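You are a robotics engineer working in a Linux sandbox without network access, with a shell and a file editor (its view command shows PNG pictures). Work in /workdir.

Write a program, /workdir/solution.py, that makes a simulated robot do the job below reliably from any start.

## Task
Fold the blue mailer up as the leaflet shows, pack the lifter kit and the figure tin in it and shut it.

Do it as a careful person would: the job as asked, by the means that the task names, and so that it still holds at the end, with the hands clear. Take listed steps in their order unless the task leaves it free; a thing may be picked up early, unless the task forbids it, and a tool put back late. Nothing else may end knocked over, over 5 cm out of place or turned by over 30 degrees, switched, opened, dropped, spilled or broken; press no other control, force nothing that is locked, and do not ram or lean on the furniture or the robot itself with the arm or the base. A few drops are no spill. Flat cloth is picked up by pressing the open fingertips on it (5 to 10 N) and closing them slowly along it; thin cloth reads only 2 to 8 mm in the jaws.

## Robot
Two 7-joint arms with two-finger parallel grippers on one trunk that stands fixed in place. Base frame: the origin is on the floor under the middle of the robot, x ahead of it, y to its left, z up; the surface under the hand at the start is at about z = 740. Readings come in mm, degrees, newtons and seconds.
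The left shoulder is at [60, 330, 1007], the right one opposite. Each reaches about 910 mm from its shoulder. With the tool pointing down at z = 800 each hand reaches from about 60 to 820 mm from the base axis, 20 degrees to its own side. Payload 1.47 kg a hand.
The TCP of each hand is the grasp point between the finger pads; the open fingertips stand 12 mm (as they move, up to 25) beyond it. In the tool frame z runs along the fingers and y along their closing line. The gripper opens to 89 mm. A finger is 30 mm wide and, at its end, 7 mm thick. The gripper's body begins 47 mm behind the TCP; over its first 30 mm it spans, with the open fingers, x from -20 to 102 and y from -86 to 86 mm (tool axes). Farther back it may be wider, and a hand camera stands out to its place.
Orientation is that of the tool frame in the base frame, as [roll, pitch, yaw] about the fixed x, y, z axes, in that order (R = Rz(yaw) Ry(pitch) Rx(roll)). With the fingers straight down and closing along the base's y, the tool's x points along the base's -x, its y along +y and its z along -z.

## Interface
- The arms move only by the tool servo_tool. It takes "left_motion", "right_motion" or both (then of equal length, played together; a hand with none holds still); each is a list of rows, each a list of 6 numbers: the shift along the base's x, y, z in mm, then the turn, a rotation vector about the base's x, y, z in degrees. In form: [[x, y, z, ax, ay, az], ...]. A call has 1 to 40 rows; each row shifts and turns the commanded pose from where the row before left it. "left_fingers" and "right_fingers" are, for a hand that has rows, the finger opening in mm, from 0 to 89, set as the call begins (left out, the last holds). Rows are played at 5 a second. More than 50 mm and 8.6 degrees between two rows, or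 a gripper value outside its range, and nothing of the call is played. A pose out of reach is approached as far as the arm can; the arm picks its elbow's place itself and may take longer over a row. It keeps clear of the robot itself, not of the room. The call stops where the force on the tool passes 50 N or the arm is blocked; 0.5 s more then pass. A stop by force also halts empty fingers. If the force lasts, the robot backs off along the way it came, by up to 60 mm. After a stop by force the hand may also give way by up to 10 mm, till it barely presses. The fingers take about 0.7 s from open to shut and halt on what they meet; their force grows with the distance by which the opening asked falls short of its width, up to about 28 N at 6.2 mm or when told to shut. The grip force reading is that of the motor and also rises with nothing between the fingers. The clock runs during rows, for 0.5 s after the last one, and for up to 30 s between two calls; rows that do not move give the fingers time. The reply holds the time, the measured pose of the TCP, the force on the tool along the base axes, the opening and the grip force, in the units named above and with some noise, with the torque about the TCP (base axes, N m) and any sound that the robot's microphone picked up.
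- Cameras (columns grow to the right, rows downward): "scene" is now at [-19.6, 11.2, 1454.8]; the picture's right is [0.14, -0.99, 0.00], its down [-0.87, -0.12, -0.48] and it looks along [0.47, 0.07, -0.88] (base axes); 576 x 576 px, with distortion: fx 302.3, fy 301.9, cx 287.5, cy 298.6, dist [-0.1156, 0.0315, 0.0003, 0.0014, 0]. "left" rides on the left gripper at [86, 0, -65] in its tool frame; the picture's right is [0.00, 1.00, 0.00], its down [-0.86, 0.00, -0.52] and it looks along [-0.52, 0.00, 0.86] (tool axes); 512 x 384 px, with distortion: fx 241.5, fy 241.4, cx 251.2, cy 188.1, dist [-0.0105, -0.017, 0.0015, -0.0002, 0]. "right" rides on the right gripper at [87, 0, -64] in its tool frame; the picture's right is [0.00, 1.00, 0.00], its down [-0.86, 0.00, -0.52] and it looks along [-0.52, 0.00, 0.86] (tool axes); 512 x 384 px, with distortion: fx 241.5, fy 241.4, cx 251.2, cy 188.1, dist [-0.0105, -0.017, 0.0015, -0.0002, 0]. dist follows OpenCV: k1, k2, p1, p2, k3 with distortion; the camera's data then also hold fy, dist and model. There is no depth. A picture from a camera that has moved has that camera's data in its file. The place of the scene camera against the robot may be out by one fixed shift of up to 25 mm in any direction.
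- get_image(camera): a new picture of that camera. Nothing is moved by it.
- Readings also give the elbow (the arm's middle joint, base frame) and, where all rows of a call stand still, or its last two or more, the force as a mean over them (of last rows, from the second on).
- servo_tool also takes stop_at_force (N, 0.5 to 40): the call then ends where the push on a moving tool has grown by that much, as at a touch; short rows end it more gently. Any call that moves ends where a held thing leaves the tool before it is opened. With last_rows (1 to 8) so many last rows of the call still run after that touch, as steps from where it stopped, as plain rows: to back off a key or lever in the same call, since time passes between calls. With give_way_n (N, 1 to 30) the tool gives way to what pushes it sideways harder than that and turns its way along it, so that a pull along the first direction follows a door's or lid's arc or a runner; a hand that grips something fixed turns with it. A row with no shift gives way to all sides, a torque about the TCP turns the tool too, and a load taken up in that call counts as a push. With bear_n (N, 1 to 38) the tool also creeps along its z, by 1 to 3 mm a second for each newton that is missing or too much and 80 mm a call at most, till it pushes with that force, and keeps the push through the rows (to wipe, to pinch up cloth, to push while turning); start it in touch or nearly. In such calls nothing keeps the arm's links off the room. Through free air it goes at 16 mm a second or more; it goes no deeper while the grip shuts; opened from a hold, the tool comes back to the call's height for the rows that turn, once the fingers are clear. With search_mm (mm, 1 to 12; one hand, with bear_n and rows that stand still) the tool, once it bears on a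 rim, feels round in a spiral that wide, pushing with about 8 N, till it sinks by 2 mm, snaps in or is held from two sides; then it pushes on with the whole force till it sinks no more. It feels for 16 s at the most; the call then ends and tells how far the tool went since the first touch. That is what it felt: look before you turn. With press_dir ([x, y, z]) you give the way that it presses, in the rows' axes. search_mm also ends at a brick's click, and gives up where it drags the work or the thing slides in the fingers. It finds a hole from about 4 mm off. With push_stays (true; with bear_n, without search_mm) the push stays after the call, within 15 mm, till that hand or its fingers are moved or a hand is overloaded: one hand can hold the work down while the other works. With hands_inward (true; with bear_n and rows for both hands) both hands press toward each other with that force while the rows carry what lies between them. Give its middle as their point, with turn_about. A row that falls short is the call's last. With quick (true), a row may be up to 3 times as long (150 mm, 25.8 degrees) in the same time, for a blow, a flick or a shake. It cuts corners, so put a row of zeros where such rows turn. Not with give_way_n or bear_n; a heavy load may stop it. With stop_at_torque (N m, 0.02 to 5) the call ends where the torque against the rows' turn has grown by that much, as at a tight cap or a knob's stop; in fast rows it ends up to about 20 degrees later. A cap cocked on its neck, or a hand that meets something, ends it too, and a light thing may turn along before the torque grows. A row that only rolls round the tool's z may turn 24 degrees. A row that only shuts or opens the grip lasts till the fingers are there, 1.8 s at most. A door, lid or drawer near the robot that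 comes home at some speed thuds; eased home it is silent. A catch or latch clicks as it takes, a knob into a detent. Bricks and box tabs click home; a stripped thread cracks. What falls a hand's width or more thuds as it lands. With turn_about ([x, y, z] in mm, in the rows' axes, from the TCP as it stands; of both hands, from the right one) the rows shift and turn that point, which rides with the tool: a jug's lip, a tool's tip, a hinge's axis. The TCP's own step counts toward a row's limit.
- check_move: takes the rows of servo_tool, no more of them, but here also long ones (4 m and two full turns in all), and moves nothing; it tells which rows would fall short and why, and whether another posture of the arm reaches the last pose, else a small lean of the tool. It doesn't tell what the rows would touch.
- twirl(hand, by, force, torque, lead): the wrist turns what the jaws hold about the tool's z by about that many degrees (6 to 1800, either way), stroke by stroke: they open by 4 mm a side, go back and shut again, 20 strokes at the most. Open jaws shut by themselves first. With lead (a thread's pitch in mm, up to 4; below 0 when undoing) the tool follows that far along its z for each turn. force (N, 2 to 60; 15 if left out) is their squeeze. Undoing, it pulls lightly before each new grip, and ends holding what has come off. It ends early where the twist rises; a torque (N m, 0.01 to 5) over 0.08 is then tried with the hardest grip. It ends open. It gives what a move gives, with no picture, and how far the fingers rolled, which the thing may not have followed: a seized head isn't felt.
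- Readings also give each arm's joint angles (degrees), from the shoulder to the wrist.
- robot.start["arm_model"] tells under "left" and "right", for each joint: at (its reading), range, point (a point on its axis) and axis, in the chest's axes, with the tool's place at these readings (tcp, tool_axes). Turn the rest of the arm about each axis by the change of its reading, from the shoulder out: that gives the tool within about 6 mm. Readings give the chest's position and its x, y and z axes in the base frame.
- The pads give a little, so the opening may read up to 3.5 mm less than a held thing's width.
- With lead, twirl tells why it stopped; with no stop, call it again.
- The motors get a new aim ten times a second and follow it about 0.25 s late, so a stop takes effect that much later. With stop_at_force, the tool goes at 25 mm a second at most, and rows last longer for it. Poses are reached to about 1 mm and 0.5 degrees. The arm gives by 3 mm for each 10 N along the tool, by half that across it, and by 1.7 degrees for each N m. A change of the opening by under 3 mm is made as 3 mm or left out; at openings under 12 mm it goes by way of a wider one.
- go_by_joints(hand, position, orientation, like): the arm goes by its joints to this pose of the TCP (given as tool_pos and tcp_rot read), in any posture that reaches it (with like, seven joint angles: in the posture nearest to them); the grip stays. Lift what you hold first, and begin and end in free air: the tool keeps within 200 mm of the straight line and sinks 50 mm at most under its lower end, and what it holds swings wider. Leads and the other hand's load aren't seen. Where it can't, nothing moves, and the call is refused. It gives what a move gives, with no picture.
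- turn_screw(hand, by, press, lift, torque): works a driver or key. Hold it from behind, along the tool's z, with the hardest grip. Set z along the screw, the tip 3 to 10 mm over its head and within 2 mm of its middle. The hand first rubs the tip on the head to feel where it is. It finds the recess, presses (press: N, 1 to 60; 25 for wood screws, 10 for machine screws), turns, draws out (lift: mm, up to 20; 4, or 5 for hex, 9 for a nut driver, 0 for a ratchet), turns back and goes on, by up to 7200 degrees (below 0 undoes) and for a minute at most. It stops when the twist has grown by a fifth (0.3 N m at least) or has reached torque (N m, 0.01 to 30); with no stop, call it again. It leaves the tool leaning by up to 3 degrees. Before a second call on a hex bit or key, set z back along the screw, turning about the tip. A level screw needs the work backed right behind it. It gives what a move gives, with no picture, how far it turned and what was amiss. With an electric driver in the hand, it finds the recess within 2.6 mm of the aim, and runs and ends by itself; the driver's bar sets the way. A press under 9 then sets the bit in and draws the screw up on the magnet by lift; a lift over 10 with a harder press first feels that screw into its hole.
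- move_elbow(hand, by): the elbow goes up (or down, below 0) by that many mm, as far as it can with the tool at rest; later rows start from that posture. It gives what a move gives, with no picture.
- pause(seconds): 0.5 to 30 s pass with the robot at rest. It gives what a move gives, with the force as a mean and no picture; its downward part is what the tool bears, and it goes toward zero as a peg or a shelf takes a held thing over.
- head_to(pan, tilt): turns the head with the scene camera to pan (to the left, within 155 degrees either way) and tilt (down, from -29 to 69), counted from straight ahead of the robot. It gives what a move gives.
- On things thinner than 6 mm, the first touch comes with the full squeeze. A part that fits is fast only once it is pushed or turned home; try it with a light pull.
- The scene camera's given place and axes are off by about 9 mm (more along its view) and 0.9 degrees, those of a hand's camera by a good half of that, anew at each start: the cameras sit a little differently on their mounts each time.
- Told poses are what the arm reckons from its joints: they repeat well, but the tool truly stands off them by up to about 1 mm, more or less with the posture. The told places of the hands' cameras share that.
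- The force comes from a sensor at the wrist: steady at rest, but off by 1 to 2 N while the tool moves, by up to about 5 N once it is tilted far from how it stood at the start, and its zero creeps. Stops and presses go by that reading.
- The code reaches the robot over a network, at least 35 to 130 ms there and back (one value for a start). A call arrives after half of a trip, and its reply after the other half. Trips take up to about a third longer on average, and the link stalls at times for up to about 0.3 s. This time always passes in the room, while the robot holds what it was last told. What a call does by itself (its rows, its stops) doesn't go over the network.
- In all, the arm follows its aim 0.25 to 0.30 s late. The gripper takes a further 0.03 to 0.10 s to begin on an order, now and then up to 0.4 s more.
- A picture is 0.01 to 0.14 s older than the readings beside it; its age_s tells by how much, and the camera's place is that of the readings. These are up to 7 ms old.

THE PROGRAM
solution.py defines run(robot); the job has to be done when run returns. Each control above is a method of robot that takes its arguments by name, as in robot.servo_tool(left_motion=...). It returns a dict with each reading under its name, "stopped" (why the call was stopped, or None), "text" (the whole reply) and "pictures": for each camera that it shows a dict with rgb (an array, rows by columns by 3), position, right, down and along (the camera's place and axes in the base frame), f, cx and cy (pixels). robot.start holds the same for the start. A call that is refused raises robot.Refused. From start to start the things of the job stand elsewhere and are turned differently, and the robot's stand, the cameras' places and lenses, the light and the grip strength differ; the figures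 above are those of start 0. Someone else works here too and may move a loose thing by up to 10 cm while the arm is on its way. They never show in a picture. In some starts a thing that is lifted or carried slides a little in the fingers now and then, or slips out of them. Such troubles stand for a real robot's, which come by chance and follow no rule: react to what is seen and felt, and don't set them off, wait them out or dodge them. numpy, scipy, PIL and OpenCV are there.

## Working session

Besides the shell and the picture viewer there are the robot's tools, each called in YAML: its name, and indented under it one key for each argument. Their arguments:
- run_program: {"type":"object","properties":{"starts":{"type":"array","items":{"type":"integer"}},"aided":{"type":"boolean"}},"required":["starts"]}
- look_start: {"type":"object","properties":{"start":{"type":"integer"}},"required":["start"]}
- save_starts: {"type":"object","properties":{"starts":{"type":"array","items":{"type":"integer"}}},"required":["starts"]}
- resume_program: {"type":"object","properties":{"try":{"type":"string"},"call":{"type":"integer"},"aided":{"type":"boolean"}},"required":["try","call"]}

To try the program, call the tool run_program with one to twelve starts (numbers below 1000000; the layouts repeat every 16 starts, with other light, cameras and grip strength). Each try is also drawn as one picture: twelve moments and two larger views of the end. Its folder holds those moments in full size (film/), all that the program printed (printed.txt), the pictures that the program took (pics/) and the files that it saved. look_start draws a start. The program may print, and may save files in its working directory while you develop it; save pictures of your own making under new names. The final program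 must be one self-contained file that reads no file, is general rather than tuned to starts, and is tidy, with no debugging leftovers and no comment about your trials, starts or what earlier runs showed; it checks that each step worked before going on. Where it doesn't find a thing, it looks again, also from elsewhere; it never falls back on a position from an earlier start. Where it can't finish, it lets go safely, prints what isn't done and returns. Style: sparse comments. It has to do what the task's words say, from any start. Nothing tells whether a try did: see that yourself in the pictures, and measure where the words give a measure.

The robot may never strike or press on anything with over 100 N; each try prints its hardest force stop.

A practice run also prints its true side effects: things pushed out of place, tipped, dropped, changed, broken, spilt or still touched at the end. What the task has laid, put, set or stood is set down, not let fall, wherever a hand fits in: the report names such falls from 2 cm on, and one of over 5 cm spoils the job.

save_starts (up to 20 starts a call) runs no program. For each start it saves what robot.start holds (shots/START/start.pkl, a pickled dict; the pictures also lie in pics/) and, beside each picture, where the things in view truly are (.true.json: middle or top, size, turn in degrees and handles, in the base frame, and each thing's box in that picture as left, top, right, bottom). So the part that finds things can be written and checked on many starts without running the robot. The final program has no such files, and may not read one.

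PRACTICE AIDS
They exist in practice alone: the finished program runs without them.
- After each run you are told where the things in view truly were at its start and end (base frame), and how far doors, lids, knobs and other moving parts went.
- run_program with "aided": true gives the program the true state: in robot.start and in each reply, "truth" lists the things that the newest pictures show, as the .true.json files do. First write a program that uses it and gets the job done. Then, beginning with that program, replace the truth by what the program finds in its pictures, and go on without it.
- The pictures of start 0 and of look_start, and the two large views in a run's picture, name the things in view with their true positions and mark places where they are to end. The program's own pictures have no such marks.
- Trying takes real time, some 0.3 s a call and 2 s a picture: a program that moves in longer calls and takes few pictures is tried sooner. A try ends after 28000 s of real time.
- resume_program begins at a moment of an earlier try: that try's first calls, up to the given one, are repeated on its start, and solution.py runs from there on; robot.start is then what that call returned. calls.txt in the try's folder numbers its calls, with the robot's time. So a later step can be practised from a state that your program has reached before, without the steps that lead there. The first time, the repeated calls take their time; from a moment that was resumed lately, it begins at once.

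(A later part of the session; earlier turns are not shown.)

```bash
cd /workdir; ls; ls src dev; wc -l src/*; cat build.sh
```

```text
build.sh
dev
pics
runs
shots
solution.py
src
src_v1
src_v2
start0
dev:
cam.py
col.py
e1.py
e10.py
e11.py
e12.py
e13.py
e14.py
e15.py
e16.py
e17.py
e18.py
e19.py
e2.py
e3.py
e4.py
e5.py
e6.py
e7.py
e8.py
e9.py
fake.py
ik.py
k1.py
k2.py
k3.py
k4.py
k5.py
k6.py
k7.py
k8.py
kin.py
kinjob.py
lib0.py
lib1.py
lib2.py
lib3.py
mkexp.py
mont.py
p.py
show.sh
sw.py
v1.py
v2.py
v3.py
v4.py
v5.py
v6.py
vis.py
x1.py
x2.py
x3.py

src:
a_head.py
b_eyes.py
b_model.py
c_arms.py
d_steps.py
z_dev.py
  110 src/a_head.py
  237 src/b_eyes.py
  150 src/b_model.py
  119 src/c_arms.py
  574 src/d_steps.py
   79 src/z_dev.py
 1269 total
#!/bin/sh
# usage: build.sh [dev] [experiment file]
cd /workdir; cat src/a_head.py src/b_model.py src/b_eyes.py src/c_arms.py src/d_steps.py ${1:+src/z_dev.py} $2 > solution.py; python3 -c "import ast;ast.parse(open('solution.py').read())"
```

```bash
cd /workdir; cat src/a_head.py src/b_model.py
```

```text
"""Folds the blue mailer, packs the lifter kit and the figure tin in it and shuts it.

Poses are (position, rotation) pairs in the mailer's frame: the origin lies on the table under
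the middle of its floor, u runs toward the lid, v to the left, z up. A side is +1 (left) or -1.
"""
from collections import namedtuple

import cv2
import numpy as np
from scipy.optimize import least_squares
from scipy.spatial.transform import Rotation

U, V, Z = np.eye(3)
LEFT, RIGHT = 1, -1
HAND = {LEFT: "left", RIGHT: "right"}
TABLE = 740.0
LEAN, ELBOW = 20, 1100
POSTURE = [-110, 48, 120, 135, 0, 60, -90]

# The mailer, mm: half the floor, then wall, lid and tuck flap from crease to crease.
DEPTH, WIDTH, WALL, LID, TUCK = 51.5, 88.2, 63.2, 99.6, 56.2
SKIN = 1.5
RIM = SKIN + WALL
GOODS = {"lifter kit": (100, 52, 19), "figure tin": (70, 44, 17)}

# The table from above, in cells of 4 mm.
CELL, CORNER = 4, np.array([60, -640, 0])
GRID = CORNER + CELL * np.moveaxis(np.mgrid[:230, :330, :1], 0, -1)[:, :, 0]

Match = namedtuple("Match", "points gain panel offset merit against")


class Failed(Exception):
    pass


def require(condition, trouble):
    if not condition:
        raise Failed(trouble)


def sin(deg):
    return np.sin(np.radians(deg))


def cos(deg):
    return np.cos(np.radians(deg))


def vec(*parts):
    return np.array(parts, float)


def dot(a, b):
    return (a * b).sum(-1)


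def unit(vectors):
    return vectors / (np.linalg.norm(vectors, axis=-1, keepdims=True) + 1e-9)


def sample(image, pixels):
    if not pixels.size:
        return np.zeros(pixels.shape[:2] + image.shape[2:])
    return cv2.remap(image, np.float32(pixels), None, cv2.INTER_LINEAR)


def depth_map(mask):
    """How far each cell lies inside the mask, in mm; below 0 outside."""
    return CELL * (cv2.distanceTransform(mask, cv2.DIST_L2, 5) - cv2.distanceTransform(1 - mask, cv2.DIST_L2, 5))


def read_map(depths, points):
    cells = np.clip(np.round((points - CORNER[:2]) / CELL).astype(int), 0, np.subtract(depths.shape, 1))
    return depths[cells[..., 0], cells[..., 1]]


def turn(axis, deg):
    return Rotation.from_rotvec(np.radians(deg) * np.asarray(axis, float)).as_matrix()


def sweep(start, end, step):
    return np.linspace(start, end, max(1, int(np.ceil(abs(end - start) / step))) + 1)[1:]


def swing(pose, pivot, axis, deg):
    rotation = turn(axis, deg)
    return pivot + rotation @ (pose[0] - pivot), rotation @ pose[1]


def shifted(pose, *by):
    return pose[0] + vec(*by), pose[1]


def backed(pose, by):
    return pose[0] - by * pose[1][:, 2], pose[1]


def pointing(camera, side=0, back=0):
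    """Fingers down, the camera toward `camera`, the wrist leant toward +v (side) and +u (back)."""
    x = camera / np.linalg.norm(camera)
    return turn(U, -side) @ turn(V, back) @ np.c_[x, np.cross(x, Z), -Z]


def tip(point, rotation, opening=0, finger=0, across=0, beyond=0):
    """The pose that puts the end of one finger (+1, -1), or the middle of both, at a point."""
    length = np.sqrt(55 ** 2 - (opening / 2 - 9) ** 2) - 29.9
    return vec(*point) - rotation @ vec(across, finger * opening / 2, length - beyond), rotation


def cut_out():
    """Per hinge: the panel it hangs on, the way outward and the flat outline, beginning at the crease."""
    def mirrored(*half):
        return [(half[0][0], -half[0][1]), *half, *[(u, -v) for u, v in half[:0:-1]]]

    def strip(side, *half):
        return [(u, side * v) for v, u in mirrored(*half)]

    fold, end = DEPTH + WALL, DEPTH + WALL + LID
    notch = [(-fold + 11 * cos(a), 11 * sin(a)) for a in (90, 55, 20)]
    corner = [(end + TUCK - 18 + 18 * sin(a), 54 + 18 * cos(a)) for a in (0, 30, 60, 90)]
    panels = {"floor": (None, -U, mirrored((DEPTH, WIDTH), (-DEPTH, WIDTH))),
              "front": ("floor", -U, mirrored((-DEPTH, 85), (-fold, 85), *notch)),
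              "back": (None, U, mirrored((DEPTH, 85), (fold, 85))),
              "lid": ("back", U, mirrored((fold, 77), (end, 77))),
              "tuck": ("lid", U, mirrored((end, 72), *corner))}
    ear = (111, 85), (54, 85), (54, 132.5), (96, 132.5), (111, 108)
    wing = (207, 77), (116, 77), (116, 82), (121, 102), (136, 121), (158, 132), (187, 132)
    for side in HAND:
        out = side * V
        panels["ear", side, -1] = "front", out, [(-u, side * v) for u, v in ear]
        panels["ear", side, 1] = "back", out, [(u, side * v) for u, v in ear]
        panels["wing", side] = "lid", out, [(u, side * v) for u, v in wing]
        panels["outer", side] = "floor", out, strip(side, (WIDTH, 53), (151.6, 53))
        panels["top", side] = ("outer", side), out, strip(side, (151.6, 53), (158.2, 53))
        panels["inner", side] = ("top", side), out, strip(side, (158.2, 49), (219.5, 46))
    return panels


class Card:
    """The mailer as hinged panels, with points along their edges."""

    def __init__(self):
        panels = cut_out()
        self.names = list(panels)
        self.parents = [self.names.index(parent) if parent else -1 for parent, _, _ in panels.values()]
        self.axes = np.array([np.cross(out, Z) for _, out, _ in panels.values()])
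        self.outlines = [np.c_[outline, np.full(len(outline), SKIN)] for _, _, outline in panels.values()]
        self.pivots = np.array([outline[0] for outline in self.outlines])
        self.carries = np.eye(len(panels) + 1)
        self.chart = np.full((1200, 1200), -1, np.int8)
        edges = []
        for k, outline in enumerate(self.outlines):
            self.carries[k] += self.carries[self.parents[k]] * (self.parents[k] >= 0)
            cv2.fillPoly(self.chart, [np.int32(np.round(outline[:, 1::-1] * 2 + 600))], k)
            way = np.sign(cv2.contourArea(np.float32(outline[:, :2]), True))
            for a, b in zip(outline, np.roll(outline, -1, 0)):
                length = np.linalg.norm(b - a)
                count = max(1, round(length / 6))
                edges += [(k, *(a + (b - a) * (i + 0.5) / count), *(way * (b - a) / length)) for i in range(count)]
        edges = np.array(edges)
        self.panel, self.points, self.tangents = edges[:, 0].astype(int), edges[:, 1:4], edges[:, 4:]
        self.cut = self.panel_at(self.points + 0.8 * np.cross(self.tangents, Z)) < 0

    def panel_at(self, points):
        cell = np.clip(points[..., :2] * 2 + 600.5, 0, 1199).astype(int)
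        return self.chart[cell[..., 0], cell[..., 1]]

    def fold(self, state):
        """The rotation and shift of each panel, for a state of x, y, yaw and the hinge angles."""
        turns = Rotation.from_rotvec(self.axes * state[3:, None], degrees=True).as_matrix()
        rotations, shifts = np.empty((len(turns) + 1, 3, 3)), np.empty((len(turns) + 1, 3))
        rotations[-1], shifts[-1] = turn(Z, state[2]), (*state[:2], TABLE)
        for k, (parent, pivot) in enumerate(zip(self.parents, self.pivots)):
            rotations[k] = rotations[parent] @ turns[k]
            shifts[k] = shifts[parent] + (rotations[parent] - rotations[k]) @ pivot
        return rotations[:-1], shifts[:-1]

    def nearest(self, folded, eye, points):
        """Where the rays from the eye first meet card, with the points at 1."""
        rotations, shifts = folded
        start, rays = (eye - shifts)[:, None] @ rotations, (points - eye) @ rotations
        share = (SKIN - start[..., 2]) / (rays[..., 2] + 1e-9)
        hit = self.panel_at(start + share[..., None] * rays) == np.arange(len(shifts))[:, None]
        return np.where(hit & (share > 0), share, np.inf).min(0)

    def edges(self, folded, eye, margin):
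        """The points where blue ends as seen from the eye: place, tangent, way out, panel and whether on the outline."""
        rotations, shifts = (part[self.panel] for part in folded)
        points = np.einsum("nij,nj->ni", rotations, self.points) + shifts
        tangents, normals = np.einsum("nij,nj->ni", rotations, self.tangents), rotations[:, :, 2]
        sight = unit(eye - points)
        facing = np.sign(dot(normals, sight))[:, None]
        out = unit(np.cross(tangents, sight)) * facing
        points += SKIN * np.where(self.cut[:, None], normals * facing, out)
        tan = self.cut & (dot(np.cross(tangents, normals), sight) > 0.13 * margin)
        outline = np.isinf(self.nearest(folded, eye, points + margin * self.cut[:, None] * out))
        keep = np.flatnonzero((tan | outline) & (np.abs(dot(tangents, sight)) < 0.95))
        keep = keep[self.nearest(folded, eye, points[keep]) > 0.997]
        keep = keep[np.isfinite(self.nearest(folded, eye, points[keep] - margin * out[keep]))]
        return points[keep], tangents[keep], out[keep], self.panel[keep], outline[keep]


class View:
    """A picture. `mount` corrects its camera: a shift and a turn in its own axes, and how far edges bleed."""

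    def __init__(self, camera, picture, mount, tint):
        self.camera, self.picture, self.mount = camera, picture, mount
        self.rgb = cv2.GaussianBlur(np.float32(picture["rgb"]), (0, 0), 0.7)
        red, green, blue = np.moveaxis(self.rgb, 2, 0)
        self.tint = (red + green + 4) / (2 * blue + 4)
        self.layers = np.dstack([(red + green) / 2 - tint * blue, self.tint < tint + 0.18, red > 1.35 * blue + 10])
        self.layers = np.float32(self.layers)

    def pose(self):
        axes = np.array([self.picture[name] for name in ("right", "down", "along")]).T
        return self.picture["position"] + axes @ self.mount[:3], axes @ turn(self.mount[3:6], 1)

    def project(self, points):
        eye, axes = self.pose()
        x, y, z = np.moveaxis((points - eye) @ axes, -1, 0)
        x, y = np.clip([x, y] / np.maximum(z, 1), -1.6, 1.6)
        k1, k2, p1, p2, k3 = self.picture["dist"]
        square = x * x + y * y
        gain = 1 + square * (k1 + square * (k2 + square * k3)) + 2 * (p1 * y + p2 * x)
        return np.stack([self.picture["f"] * (x * gain + p2 * square) + self.picture["cx"],
                         self.picture["fy"] * (y * gain + p1 * square) + self.picture["cy"]], -1)

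    def rays(self, pixels):
        picture = self.picture
        lens = np.array([[picture["f"], 0, picture["cx"]], [0, picture["fy"], picture["cy"]], [0, 0, 1]])
        flat = cv2.undistortPoints(pixels[:, None], lens, vec(*picture["dist"]))[:, 0]
        return np.c_[flat, np.ones(len(flat))] @ self.pose()[1].T

    def from_above(self, image):
        return sample(image, self.project(GRID + TABLE * Z))

    def match(self, card, folded, reach):
        """Seeks each edge of the model within `reach` pixels; a point is against the model if its colours are wrong."""
        eye = self.pose()[0]
        margin = 2.2 * np.linalg.norm(eye - folded[1][0]) / self.picture["f"]
        points, tangents, out, panel, outline = card.edges(folded, eye, margin)
        pixels = self.project(points)
        across = unit(self.project(points + tangents) - pixels) @ [[0, 1], [-1, 0]]
        gain = dot(self.project(points + out) - pixels, across)
        across *= np.sign(gain)[:, None]
        steps = np.arange(-reach - 2.5, reach + 2.6, 0.5)
        line = pixels[:, None] + steps[:, None] * across[:, None]
        pale, blue, wood = np.moveaxis(sample(self.layers, line), -1, 0)
        rise = pale[:, 6:-2] - pale[:, 2:-6]
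        middle, before, after = rise[:, 1:-1], rise[:, :-2], rise[:, 2:]
        peak = (middle >= before) & (middle > after) & (middle > 7) & (blue[:, :-10] > 0.5)
        offsets = steps[5:-5] + 0.25 * (after - before) / np.maximum(2 * middle - before - after, 1e-6) - self.mount[6]
        merit = peak * np.minimum(middle / 25, 1) / (1 + (2 * offsets / reach) ** 2)
        best = np.arange(len(points)), merit.argmax(1)
        centre = len(steps) // 2
        against = (wood[:, centre - 5] > 0.5) | outline & (blue[:, centre + 5] > 0.5)
        return Match(points, out * np.abs(gain)[:, None], panel, offsets[best] * peak[best], merit[best], against)
```

```bash
cd /workdir; cat src/c_arms.py
```

```text
class Arms:
    """Plays paths of poses given in the mailer's frame."""

    def __init__(self, robot):
        self.robot = robot
        self.reply = robot.start
        self.origin, self.axes = vec(0, 0, TABLE), np.eye(3)
        self.aim = {side: self.measured(side) for side in HAND}
        self.clicked = False

    def measured(self, side):
        angles = self.reply[HAND[side] + "_tcp_rot"]
        return (vec(*self.reply[HAND[side] + "_tool_pos"]),
                Rotation.from_euler("xyz", angles, degrees=True).as_matrix())

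    def settle(self, *sides):
        self.aim.update({side: self.measured(side) for side in sides})

    def local(self, pose):
        return self.axes.T @ (pose[0] - self.origin), self.axes.T @ pose[1]

    def pose(self, side):
        return self.local(self.aim[side])

    def position(self, side):
        return self.local(self.measured(side))[0]

    def force(self, side):
        return self.axes.T @ self.reply[HAND[side] + "_ft_force"]

    def opening(self, side):
        return self.reply[HAND[side] + "_gripper_width"]

    def holds_card(self, side):
        return 1.5 < self.opening(side) < 5.5

    def rows(self, paths, step):
        rows = {side: [] for side in paths}
        for k in range(max(map(len, paths.values()))):
            legs = {}
            for side, path in paths.items():
                position, rotation = path[min(k, len(path) - 1)]
                old, new = self.aim[side], (self.origin + self.axes @ position, self.axes @ rotation)
                legs[side] = np.r_[new[0] - old[0], Rotation.from_matrix(new[1] @ old[1].T).as_rotvec(degrees=True)]
                self.aim[side] = new
            size = max(max(np.linalg.norm(leg[:3]) / step, np.linalg.norm(leg[3:]) / 8) for leg in legs.values())
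            count = max(1, int(np.ceil(size - 1e-6)))
            for side, leg in legs.items():
                rows[side] += [(leg / count).tolist()] * count
        return rows

    def play(self, paths, fingers=None, step=40, slack=15, **options):
        """Returns whether the paths were played to their end, or False after a touch that was asked for."""
        rows, short = self.rows(paths, step), False
        options.update({HAND[side] + "_fingers": float(width) for side, width in (fingers or {}).items()})
        for first in range(0, max(map(len, rows.values())), 40):
            motion = {HAND[side] + "_motion": part[first:first + 40] for side, part in rows.items()}
            self.reply = self.robot.servo_tool(**motion, **options)
            self.clicked |= "click" in str(self.reply.get("heard"))
            short |= "out of reach" in self.reply["text"]
            if self.reply["stopped"]:
                break
        stopped = self.reply["stopped"]
        gap = max(np.linalg.norm(self.measured(side)[0] - self.aim[side][0]) for side in paths)
        if stopped or short or "bear_n" in options:
            self.settle(*paths)
        if stopped and not (fingers if "left the tool" in stopped else "stop_at_force" in options):
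            raise Failed(stopped)
        if short and not stopped and gap > slack:
            raise Failed("a pose is out of the arm's reach")
        return not stopped

    def move(self, side, path, fingers=None, **options):
        return self.play({side: path}, None if fingers is None else {side: fingers}, **options)

    def nudge(self, side, *by, **options):
        return self.move(side, [shifted(self.pose(side), *by)], **options)

    def travel(self, paths, fingers=None):
        """A move that ends in free air, where the measured pose is the commanded one."""
        self.play(paths, fingers, slack=60)
        self.settle(*paths)

    def fly(self, side, path, fingers=None):
        self.travel({side: path}, None if fingers is None else {side: fingers})

    def elbow_out(self, side):
        joints = self.reply[HAND[side] + "_joint angles"]
        return joints[1] > 10 and joints[2] > 20

    def level_elbow(self, side):
        hand = HAND[side]
        by = ELBOW - self.reply[hand + "_elbow"][2]
        if abs(by) > 25:
            self.reply = self.robot.move_elbow(hand=hand, by=float(by))
            self.settle(side)

    def set_posture(self, side):
        """Puts the elbow outward, in the one posture from which the hand reaches across the robot."""
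        hand = HAND[side]
        self.reply = self.robot.go_by_joints(hand=hand, position=self.reply[hand + "_tool_pos"],
                                             orientation=self.reply[hand + "_tcp_rot"], like=POSTURE)
        self.settle(side)

    def grip(self, side, width):
        self.move(side, [self.pose(side)] * 4, width)
        return self.opening(side)

    def touch(self, side, depth, force=2):
        """Goes down slowly; returns whether it met something."""
        return not self.nudge(side, 0, 0, -depth, step=1.5, stop_at_force=force)

    def bear(self, side, force):
        self.nudge(side, 0, 0, 0, bear_n=force, push_stays=True, press_dir=[0, 0, -1])

    def wait(self, seconds):
        self.reply = self.robot.pause(seconds=seconds)
```

```bash
cd /workdir; cat src/d_steps.py | head -420
```

```text
def park_pose(side):
    """In the base frame, clear of the scene camera's view."""
    return vec(400, 390 * side, TABLE + 320), pointing(-side * V - U / 2, 15 * side)


def rest_pose(side, middle):
    """In the base frame, with the mailer in the hand camera's view."""
    return vec(np.clip(middle[0] - 20, 345, 430), middle[1] + 200 * side, TABLE + 260), pointing(-side * V, 55 * side)


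def survey_poses(side, middle):
    """In the base frame, three views of the flat mailer from different sides."""
    for camera, sideways, back in (-U - side * V / 3, 10, 0), (U - side * V / 2, 10, -15), (-side * V, 31, 0):
        rotation = pointing(camera, side * sideways, back)
        position = middle + vec(20, 0, 0) - rotation @ (vec(86, 0, -65) + 300 * vec(-0.52, 0, 0.86))
        stretch = (position - 247 * rotation[:, 2] - vec(60, 330 * side, 0)) * vec(1, 1, 0)
        yield position - stretch * max(0, 1 - 540 / np.linalg.norm(stretch)), rotation


def ready_pose(side):
    return vec(-24, 230 * side, 190), pointing(-U, 45 * side)


def front_grip(angle, sink=0):
    """Holds the front wall, folded to an angle."""
    pivot = vec(-DEPTH, 0, SKIN - sink)
    return swing((pivot + vec(0, -30 - LEAN / 3, 59.4), pointing(V, -LEAN)), pivot, V, angle - 90)


def floor_grip(floor):
    """Holds the front wall while the floor is raised about the back crease."""
    pose = front_grip(np.interp(floor, [45, 80], [90, 80]))
    return shifted(pose, 2 * DEPTH * (1 - cos(floor)), 0, 2 * DEPTH * sin(floor))


def wall_grip(side, front=90, v=40, lean=45):
    """Holds the upright front wall from one side, out of the other hand's way."""
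    pose = vec(-DEPTH, v * side, 60), pointing(-side * V, lean * side)
    return swing(pose, vec(-DEPTH, 0, SKIN), V, front - 90)


def tuck_grip(side, back=90, lid=0, tuck=0):
    pose = vec(DEPTH, 35 * side, 216), pointing(-side * V, 30 * side)
    pose = swing(pose, vec(DEPTH, 0, RIM + LID), V, -tuck)
    pose = swing(pose, vec(DEPTH, 0, RIM), V, -lid)
    return swing(pose, vec(DEPTH, 0, SKIN), V, 90 - back)


def flap_push(side, root, toward, angle, radius, gap=0):
    """A shut finger against a flap that swings on an upright crease, from sideways to `toward` u."""
    along = vec(toward * sin(angle), side * cos(angle), 0)
    normal = vec(-toward * cos(angle), side * sin(angle), 0)
    offset = SKIN + 15 * abs(normal[0]) + 4.6 * abs(normal[1]) + gap
    return tip(root + radius * along + offset * normal, pointing(-U, 45 * side))


def lid_point(lid, back_from_tuck, gap=0):
    """A point on the lid's outer face."""
    along, normal = vec(-sin(lid), 0, cos(lid)), vec(cos(lid), 0, sin(lid))
    return vec(DEPTH, -15, RIM) + (LID - back_from_tuck) * along + (SKIN + gap) * normal


def lid_push(lid, back_from_tuck, opening, tilt=0, gap=0):
    """The rear finger of the open jaws on the lid."""
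    rotation = turn(V, -tilt) @ pointing(V)
    return tip(lid_point(lid, back_from_tuck, gap), rotation, opening, np.sign(rotation[0, 1]))


def lid_wedge(lid, tuck):
    """One fingertip on the lid and one on the tuck flap: the pose and the opening."""
    along, normal = vec(-sin(lid + tuck), 0, cos(lid + tuck)), vec(cos(lid + tuck), 0, sin(lid + tuck))
    span = lid_point(lid, 38) - (lid_point(lid, 0, -SKIN) + 30 * along + SKIN * normal)
    opening = np.linalg.norm(span)
    return lid_push(lid, 38, opening, np.degrees(np.arctan2(span[2], span[0]))), opening


class Job:
    def __init__(self, robot):
        self.robot, self.arms, self.eyes = robot, Arms(robot), Eyes(robot)
        self.angles = self.eyes.angles
        self.attempt, self.holder, self.laden = 0, None, False

    def look(self, *hinges):
        if not self.eyes.track(hinges):
            raise Failed("the mailer is not to be seen")
        self.arms.origin, self.arms.axes = self.eyes.frame()

    def confirm(self, *hinges):
        before = self.eyes.place
        self.look(*hinges)
        require(np.abs(self.eyes.place - before).max() < 12, "the mailer has moved")

    def park(self, *sides):
        self.arms.travel({side: [self.arms.local(park_pose(side))] for side in sides}, dict.fromkeys(sides, 89))

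    def rest(self, ways):
        """Takes hands by the given ways to where their cameras see the mailer."""
        arms = self.arms
        goals = {side: arms.local(rest_pose(side, arms.origin)) for side in ways}
        arms.travel({side: way + [goals[side]] for side, way in ways.items()})
        arms.travel({side: [goal] * 2 for side, goal in goals.items()}, dict.fromkeys(ways, 89))
        for side, goal in goals.items():
            if not arms.elbow_out(side):
                arms.fly(side, [shifted(goal, 0, 0, 90)])
                arms.set_posture(side)
                arms.fly(side, [goal])
            arms.level_elbow(side)

    def pin(self, side, point, rotation, force):
        arms = self.arms
        arms.fly(side, [tip(point + 30 * Z, rotation), tip(point + 11 * Z, rotation)], 0)
        require(arms.touch(side, 16), "the card is not under the finger")
        arms.bear(side, force)
        self.confirm("back")

    def pinch(self, side, where, opening, *hinges):
        arms = self.arms
        arms.fly(side, [shifted(backed(where(), 70), 0, 0, 20), backed(where(), 55)], opening)
        self.confirm(*hinges)
        arms.move(side, [backed(where(), 45), where()])
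        arms.grip(side, 0)
        require(arms.holds_card(side), "the card is not in the jaws")

    def let_go(self, side, opening):
        self.arms.grip(side, opening)
        self.holder = None if side == self.holder else self.holder
        away = backed(self.arms.pose(side), 70)
        self.rest({side: [away, (vec(away[0][0], 170 * side, 270), away[1])]})

    def retreat(self):
        """Sets down what the hand carries, lets go of everything and draws both hands back."""
        arms = self.arms
        arms.settle(*HAND)
        if self.laden and arms.opening(RIGHT) > 30:
            arms.touch(RIGHT, 100, 3)
        self.laden = False
        for side in RIGHT, LEFT:
            if np.linalg.norm(arms.aim[side][0] - rest_pose(side, arms.origin)[0]) > 20:
                self.let_go(side, min(arms.opening(side) + 20, 89))

    def take_stock(self):
        loose = [name for name in self.angles if name not in self.eyes.fixed]
        if not self.eyes.track(loose):
            self.park(LEFT, RIGHT)
            self.look(*loose)
        self.arms.origin, self.arms.axes = self.eyes.frame()
        self.rest({LEFT: [], RIGHT: []})
        self.look()

    def survey(self):
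        arms = self.arms
        self.park(LEFT, RIGHT)
        for side in HAND:
            arms.set_posture(side)
            arms.level_elbow(side)
        for _ in range(3):
            self.eyes.find_blank()
            for side in HAND:
                for pose in survey_poses(side, self.eyes.frame()[0]):
                    arms.fly(side, [arms.local(pose)])
                    self.eyes.collect(HAND[side])
                self.park(side)
            self.eyes.collect("scene")
            if self.eyes.calibrate():
                self.eyes.map_table()
                return self.take_stock()
        raise Failed("the cameras do not agree on the mailer")

    def slide_to(self, side, goal):
        """Slides the mailer over the table by its front wall, first away from the goods."""
        arms, held, start = self.arms, self.arms.pose(side), self.eyes.place
        aside = start + np.r_[arms.axes[:2, 1] * 20, 0]
        path = []
        for place in [aside] + [aside + (goal - aside) * k for k in sweep(0, 1, 0.1)]:
            axes = turn(Z, place[2])
            path.append(arms.local((vec(*place[:2], arms.origin[2]) + axes @ held[0], axes @ held[1])))
        arms.move(side, path, step=15)
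        self.eyes.place = goal
        self.confirm("back")

    def lift_front_edge(self, v):
        """Raises the floor about the back crease with one fingertip, then grips the front wall."""
        arms, reach, start = self.arms, 2 * DEPTH + WALL, self.angles["floor"]

        def under(angle, push, beyond, opening=85):
            lean = np.interp(angle, [35, 70], [0, LEAN])
            rotation = turn(V, np.interp(angle, [35, 80], [-3, -10])) @ pointing(V, -lean)
            point = DEPTH - reach * cos(angle) + push, v, SKIN + reach * sin(angle)
            return tip(point, rotation, opening, -1, beyond=beyond)

        flat = start < 2.5
        start = 0 if flat else start
        above = under(start, -6, -3 if flat else 6)
        arms.fly(RIGHT, [shifted(above, 0, 0, 30), above], 85)
        if flat:
            arms.touch(RIGHT, 7, 1.5)
            arms.nudge(RIGHT, 0, 0, -1)
        slack = arms.force(RIGHT)[0]
        arms.nudge(RIGHT, 7, 0, 0, step=2)
        for _ in range(5):
            if slack - arms.force(RIGHT)[0] > 3.5:
                break
            arms.nudge(RIGHT, 1.5, 0, 0)
        push, _, height = arms.pose(RIGHT)[0] - under(start, 0, 0)[0]

        def lifting(angle):
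            return under(angle, np.interp(angle, [0, 20, 40, 80], [push, push + 2, push + 2, 3]),
                         np.interp(angle, [35, 80], [-height, 24]))

        arms.move(RIGHT, [lifting(start + a) for a in np.r_[0.3, 0.7, 1.2, 2:13]], step=8)
        if slack - arms.force(RIGHT)[0] < 1.5:
            return False
        arms.move(RIGHT, [lifting(a) for a in np.r_[sweep(start + 12, 40, 1.5), sweep(40, 80, 3)]], step=12)
        arms.move(RIGHT, [under(80, 3, 24, 50)] * 3, 50)
        arms.move(RIGHT, [floor_grip(80)] * 4, 0, step=8)
        return arms.holds_card(RIGHT)

    def raise_front_wall(self):
        """Takes the flat front wall by its faces and lowers the floor again, which leaves the wall upright."""
        arms, leaning = self.arms, pointing(U, 40, 15)
        arms.travel({LEFT: [(vec(60, 110, 170), pointing(-V)), (vec(85, 30, 100), leaning)],
                     RIGHT: [(vec(-90, -90, 170), pointing(V)), (vec(-80, -30, 120), pointing(V))]}, {LEFT: 0})
        self.confirm()
        self.pin(LEFT, vec(92, -20, 0), leaning, 20)
        for v in -30, -34, -38:
            if self.lift_front_edge(v):
                break
            arms.fly(RIGHT, [shifted(arms.pose(RIGHT), -10, 0, 30), (vec(-90, -30, 170), pointing(V))], 85)
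            self.confirm("floor")
        self.angles["floor"] = 0
        require(arms.holds_card(RIGHT), "the front edge does not come up")
        arms.wait(2)
        arms.move(RIGHT, [floor_grip(a) for a in sweep(80, 45, 4)])
        self.rest({LEFT: [shifted(arms.pose(LEFT), 0, 20, 40), (vec(70, 200, 160), leaning),
                          (vec(70, 230, 240), pointing(U - V, 40))]})
        arms.move(RIGHT, [floor_grip(a) for a in sweep(45, 0, 5)])
        self.angles.update(front=90, back=33)

    def fold_front_wall(self):
        arms = self.arms
        if self.angles["front"] < 45:
            self.raise_front_wall()
        else:
            self.pinch(RIGHT, lambda: front_grip(self.angles["front"]), 40, "front")
            arms.move(RIGHT, [front_grip(a) for a in sweep(self.angles["front"], 90, 4)])
            self.angles["front"] = 90
        self.look("back")
        self.slide_to(RIGHT, self.eyes.clear_place(flat=True))
        over = 147 + 2 * self.attempt
        arms.move(RIGHT, [front_grip(a, np.interp(a, [138, 147], [0, 4]))
                          for a in np.r_[sweep(90, 138, 4), sweep(138, over, 2)]])
        arms.wait(4 + 3 * self.attempt)
        arms.move(RIGHT, [front_grip(a) for a in sweep(over, 87, 6)])
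        self.let_go(RIGHT, 40)
        self.angles.update(front=86, back=30)
        self.look("front", "back")
        require(self.angles["front"] > 74, "the front wall does not stay up")

    def fold_back_wall(self):
        arms, leaning = self.arms, pointing(-U, -40)

        def behind(angle, radius=200):
            point = (DEPTH + radius * cos(angle) + SKIN * sin(angle), -20,
                     SKIN + radius * sin(angle) - SKIN * cos(angle))
            return tip(point, pointing(-U, 20, np.interp(radius, [60, 200], [15, 0])), across=15)

        def beyond(height=None):
            now = self.angles["back"] + 0.7 * self.angles["lid"]
            end = DEPTH + (WALL + LID + TUCK) * cos(now) + 12
            return tip((end, -20, height or 205 * sin(max(now - 15, 10))), pointing(-U, 20), across=15)

        inward = [behind(a, r) for a, r in zip(np.linspace(132, 140, 8), np.linspace(200, 55, 8))]
        arms.travel({RIGHT: [(vec(-10, -170, 110), leaning)],
                     LEFT: [(vec(120, 150, 260), pointing(-U - V, 30)), beyond(230)]}, {LEFT: 0, RIGHT: 0})
        self.pin(RIGHT, vec(0, -138, 0), leaning, 18)
        start = max(self.angles["back"] + 0.7 * self.angles["lid"] - 15, 10)
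        arms.move(LEFT, [beyond()] + [behind(a, np.interp(a, [15, 40], [205, 200])) for a in sweep(start, 132, 4)]
                  + inward + [behind(a, 55) for a in sweep(140, 149 + 2 * self.attempt, 3)])
        arms.wait(4 + 3 * self.attempt)
        arms.move(LEFT, inward[::-1] + [behind(a) for a in sweep(132, 75, 8)])
        self.rest({LEFT: [(vec(140, 60, 290), pointing(-U, 20)), (vec(100, 220, 290), pointing(-U - V, 30))],
                   RIGHT: [shifted(arms.pose(RIGHT), 0, -10, 40), ready_pose(RIGHT)]})
        self.angles["back"] = 80
        self.look("front", "back")
        require(self.angles["back"] > 70, "the back wall does not stay up")

    def fold_flap(self, side, root, toward, radii, over):
        def pushing(angle, gap=0):
            radius = np.interp(angle, [0, 60, 90, 137], radii)
            return flap_push(side, root, toward, angle, radius, gap)

        arms, start = self.arms, pushing(0, 14)
        arms.fly(side, [ready_pose(side), shifted(start, 0, 70 * side, 50), shifted(start, 0, 40 * side, 0)], 0)
        arms.move(side, [start])
        arms.move(side, [pushing(a) for a in np.r_[0, sweep(0, over + 4 * self.attempt, 6)]], step=8)
        arms.wait(3 + 2 * self.attempt)
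        arms.fly(side, [pushing(a) for a in sweep(over, 84, 12)]
                 + [shifted(pushing(84), 0, 60 * side, 35), ready_pose(side)])

    def fold_ears(self, side):
        ears = ("ear", side, 1), ("ear", side, -1)
        self.pinch(-side, lambda: wall_grip(-side, self.angles["front"]), 55, "front")
        self.arms.move(-side, [wall_grip(-side)], step=4)
        self.angles["front"] = 90
        self.look("back")
        if side == RIGHT:
            self.park(RIGHT)
            for name in GOODS:
                self.eyes.find_good(name, ["scene"])
            self.slide_to(LEFT, self.eyes.clear_place(flat=False))
            self.rest({RIGHT: []})
        for ear, over in zip(ears, (163, 154)):
            if self.angles[ear] < 76:
                self.fold_flap(side, vec(ear[2] * DEPTH, side * 85, 15), -ear[2], [36, 28, 32, 43], over)
                self.angles[ear] = 85
        self.rest({side: []})
        self.let_go(-side, 50)
        self.look("front", "back", *ears)
        require(min(self.angles[ear] for ear in ears) >= 76, f"the {HAND[side]} ears do not stay in")

    def hold_tuck(self, side):
        def now(share=1):
            back, lid, tuck = (self.angles[name] for name in ("back", "lid", "tuck"))
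            return tuck_grip(side, 90 + share * (back - 90), share * lid, share * tuck)

        if self.holder == side:
            return
        if self.holder:
            self.let_go(self.holder, 70)
            self.look("lid")
        self.pinch(side, now, 70)
        self.holder = side
        self.arms.move(side, [now(share) for share in sweep(1, 0, 0.2)])
        self.angles.update(back=90, lid=0, tuck=0)
        self.look()

    def roll_side(self, side):
        """Raises a side wall and rolls its inner wall over the ears; the other hand holds the tuck flap."""
        arms, leaning, upright = self.arms, pointing(-U, 45 * side), pointing(-U)
        strips = [(name, side) for name in ("outer", "top", "inner")]

        def at(v, z, rotation, opening=0, finger=0):
            return tip((-24, side * v, z), rotation, opening, finger)

        def raising(angle, opening=0):
            return at(WIDTH + 113 * cos(angle) + 5 * sin(angle),
                      SKIN + 113 * sin(angle) - 5 * cos(angle) * min(1, angle / 45), leaning, opening, -side)

        def rolling(angle):
            radius, gap = np.interp(angle, [90, 180], [50, 42]), np.interp(angle, [90, 180], [SKIN, 3])
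            rotation = pointing(-U, side * np.interp(angle, [90, 170], [45, 0]))
            return at(WIDTH + radius * cos(angle) + gap * sin(angle),
                      RIM + radius * sin(angle) - gap * cos(angle), rotation, 50, -side)

        self.hold_tuck(-side)
        held, steep = arms.pose(-side), pointing(-U, 30 * side)
        pivot, roll = (WIDTH, 6.5) if ("outer", -side) in self.eyes.fixed else (220, 4.5)
        arms.fly(side, [ready_pose(side), at(236, 60, steep)], 0)
        arms.play({side: [at(236, 12, steep)], -side: [swing(held, vec(0, -side * pivot, 0), U, side * roll)]}, step=15)
        arms.move(side, [at(218, 9, pointing(-U, 42 * side)), at(200, 8, leaning)], step=15)
        arms.move(-side, [shifted(held, 0, 0, -2)], step=5)
        arms.move(side, [raising(a) for a in sweep(4, 75, 4)])
        arms.move(side, [raising(75, w) for w in (17, 34, 50)] + [raising(a, 50) for a in sweep(75, 84, 3)], 50)
        arms.move(side, [rolling(a) for a in sweep(80, 180, 4)])
        arms.clicked = False
        arms.move(side, [at(v, z, upright, 50) for v, z in ((71, 40), (75, 30), (85, 20), (85, 10))], step=4)
        for attempt in range(3):
            if attempt:
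                arms.move(side, [at(85, 80, upright, 50)] * 3 + [at(85, 10, upright, 50)], 50, step=10)
            for v, width in ((83, 28), (83, 16), (85, 0)):
                arms.move(side, [at(v, 10, upright, 50)] * 4, width)
            require(7.5 < arms.opening(side) < 12, f"the {HAND[side]} wall is not between the jaws")
            arms.grip(side, 40)
            arms.fly(side, [at(85, 80, upright, 40)])
            arms.grip(side, 0)
            arms.move(side, [shifted(at(85, 71, upright), 8 * attempt, 0, 0)])
            arms.nudge(side, 0, 0, -11 - attempt, step=1.5)
            arms.fly(side, [at(85, 85, upright)])
            if arms.clicked:
                break
        self.rest({side: [at(85, 110, upright), (vec(-24, 230 * side, 200), upright)]})
        arms.move(-side, [held])
        locked = strips + [("ear", side, 1), ("ear", side, -1)]
        self.angles.update(dict.fromkeys(locked + ["front", "back"], 90))
        self.look(strips[0])
        require(arms.clicked and self.angles[strips[0]] > 80, f"the {HAND[side]} wall does not click home")
        locked += ["front", "back"] * (("outer", -side) in self.eyes.fixed)
        self.angles.update(dict.fromkeys(locked, 90))
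        self.eyes.fixed.update(locked)

    def fold_wing(self, side):
        wing = "wing", side
        self.hold_tuck(-side)
        self.fold_flap(side, vec(DEPTH, side * 77, 122), -1, [42, 32, 36, 43], 159)
        self.rest({side: []})
        self.angles[wing] = 89
        self.look(wing)
        require(self.angles[wing] > 81, f"the {HAND[side]} wing does not stay in")

    def lay_lid_back(self):
        """Bends the tuck flap in and the lid back, so that a hand fits into the box."""
        def bend(*stages):
            arms.move(RIGHT, [tuck_grip(RIGHT, 90, *angles) for start, end in zip(stages, stages[1:])
                              for angles in np.linspace(start, end, 2 + int(np.abs(np.subtract(start, end)).max() / 4))])

        arms = self.arms
        self.pinch(LEFT, lambda: wall_grip(LEFT, 90, 25, 15), 30)
        if self.holder != RIGHT:
            self.pinch(RIGHT, lambda: tuck_grip(RIGHT, 90, self.angles["lid"], self.angles["tuck"]), 50, "lid", "tuck")
        bend((self.angles["lid"], self.angles["tuck"]), (-85, 85), (-103, 135))
        arms.wait(4 + 3 * self.attempt)
        bend((-103, 135), (-47, 72))
        self.let_go(RIGHT, 50)
        self.let_go(LEFT, 25)
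        self.angles.update(lid=-49, tuck=73)
        self.look("lid", "tuck")
        require(self.angles["lid"] < -36 and self.angles["tuck"] > 58, "the lid does not stay back")

    def where_is(self, name):
        """The middle of the thing's underside and the way to hold it."""
```

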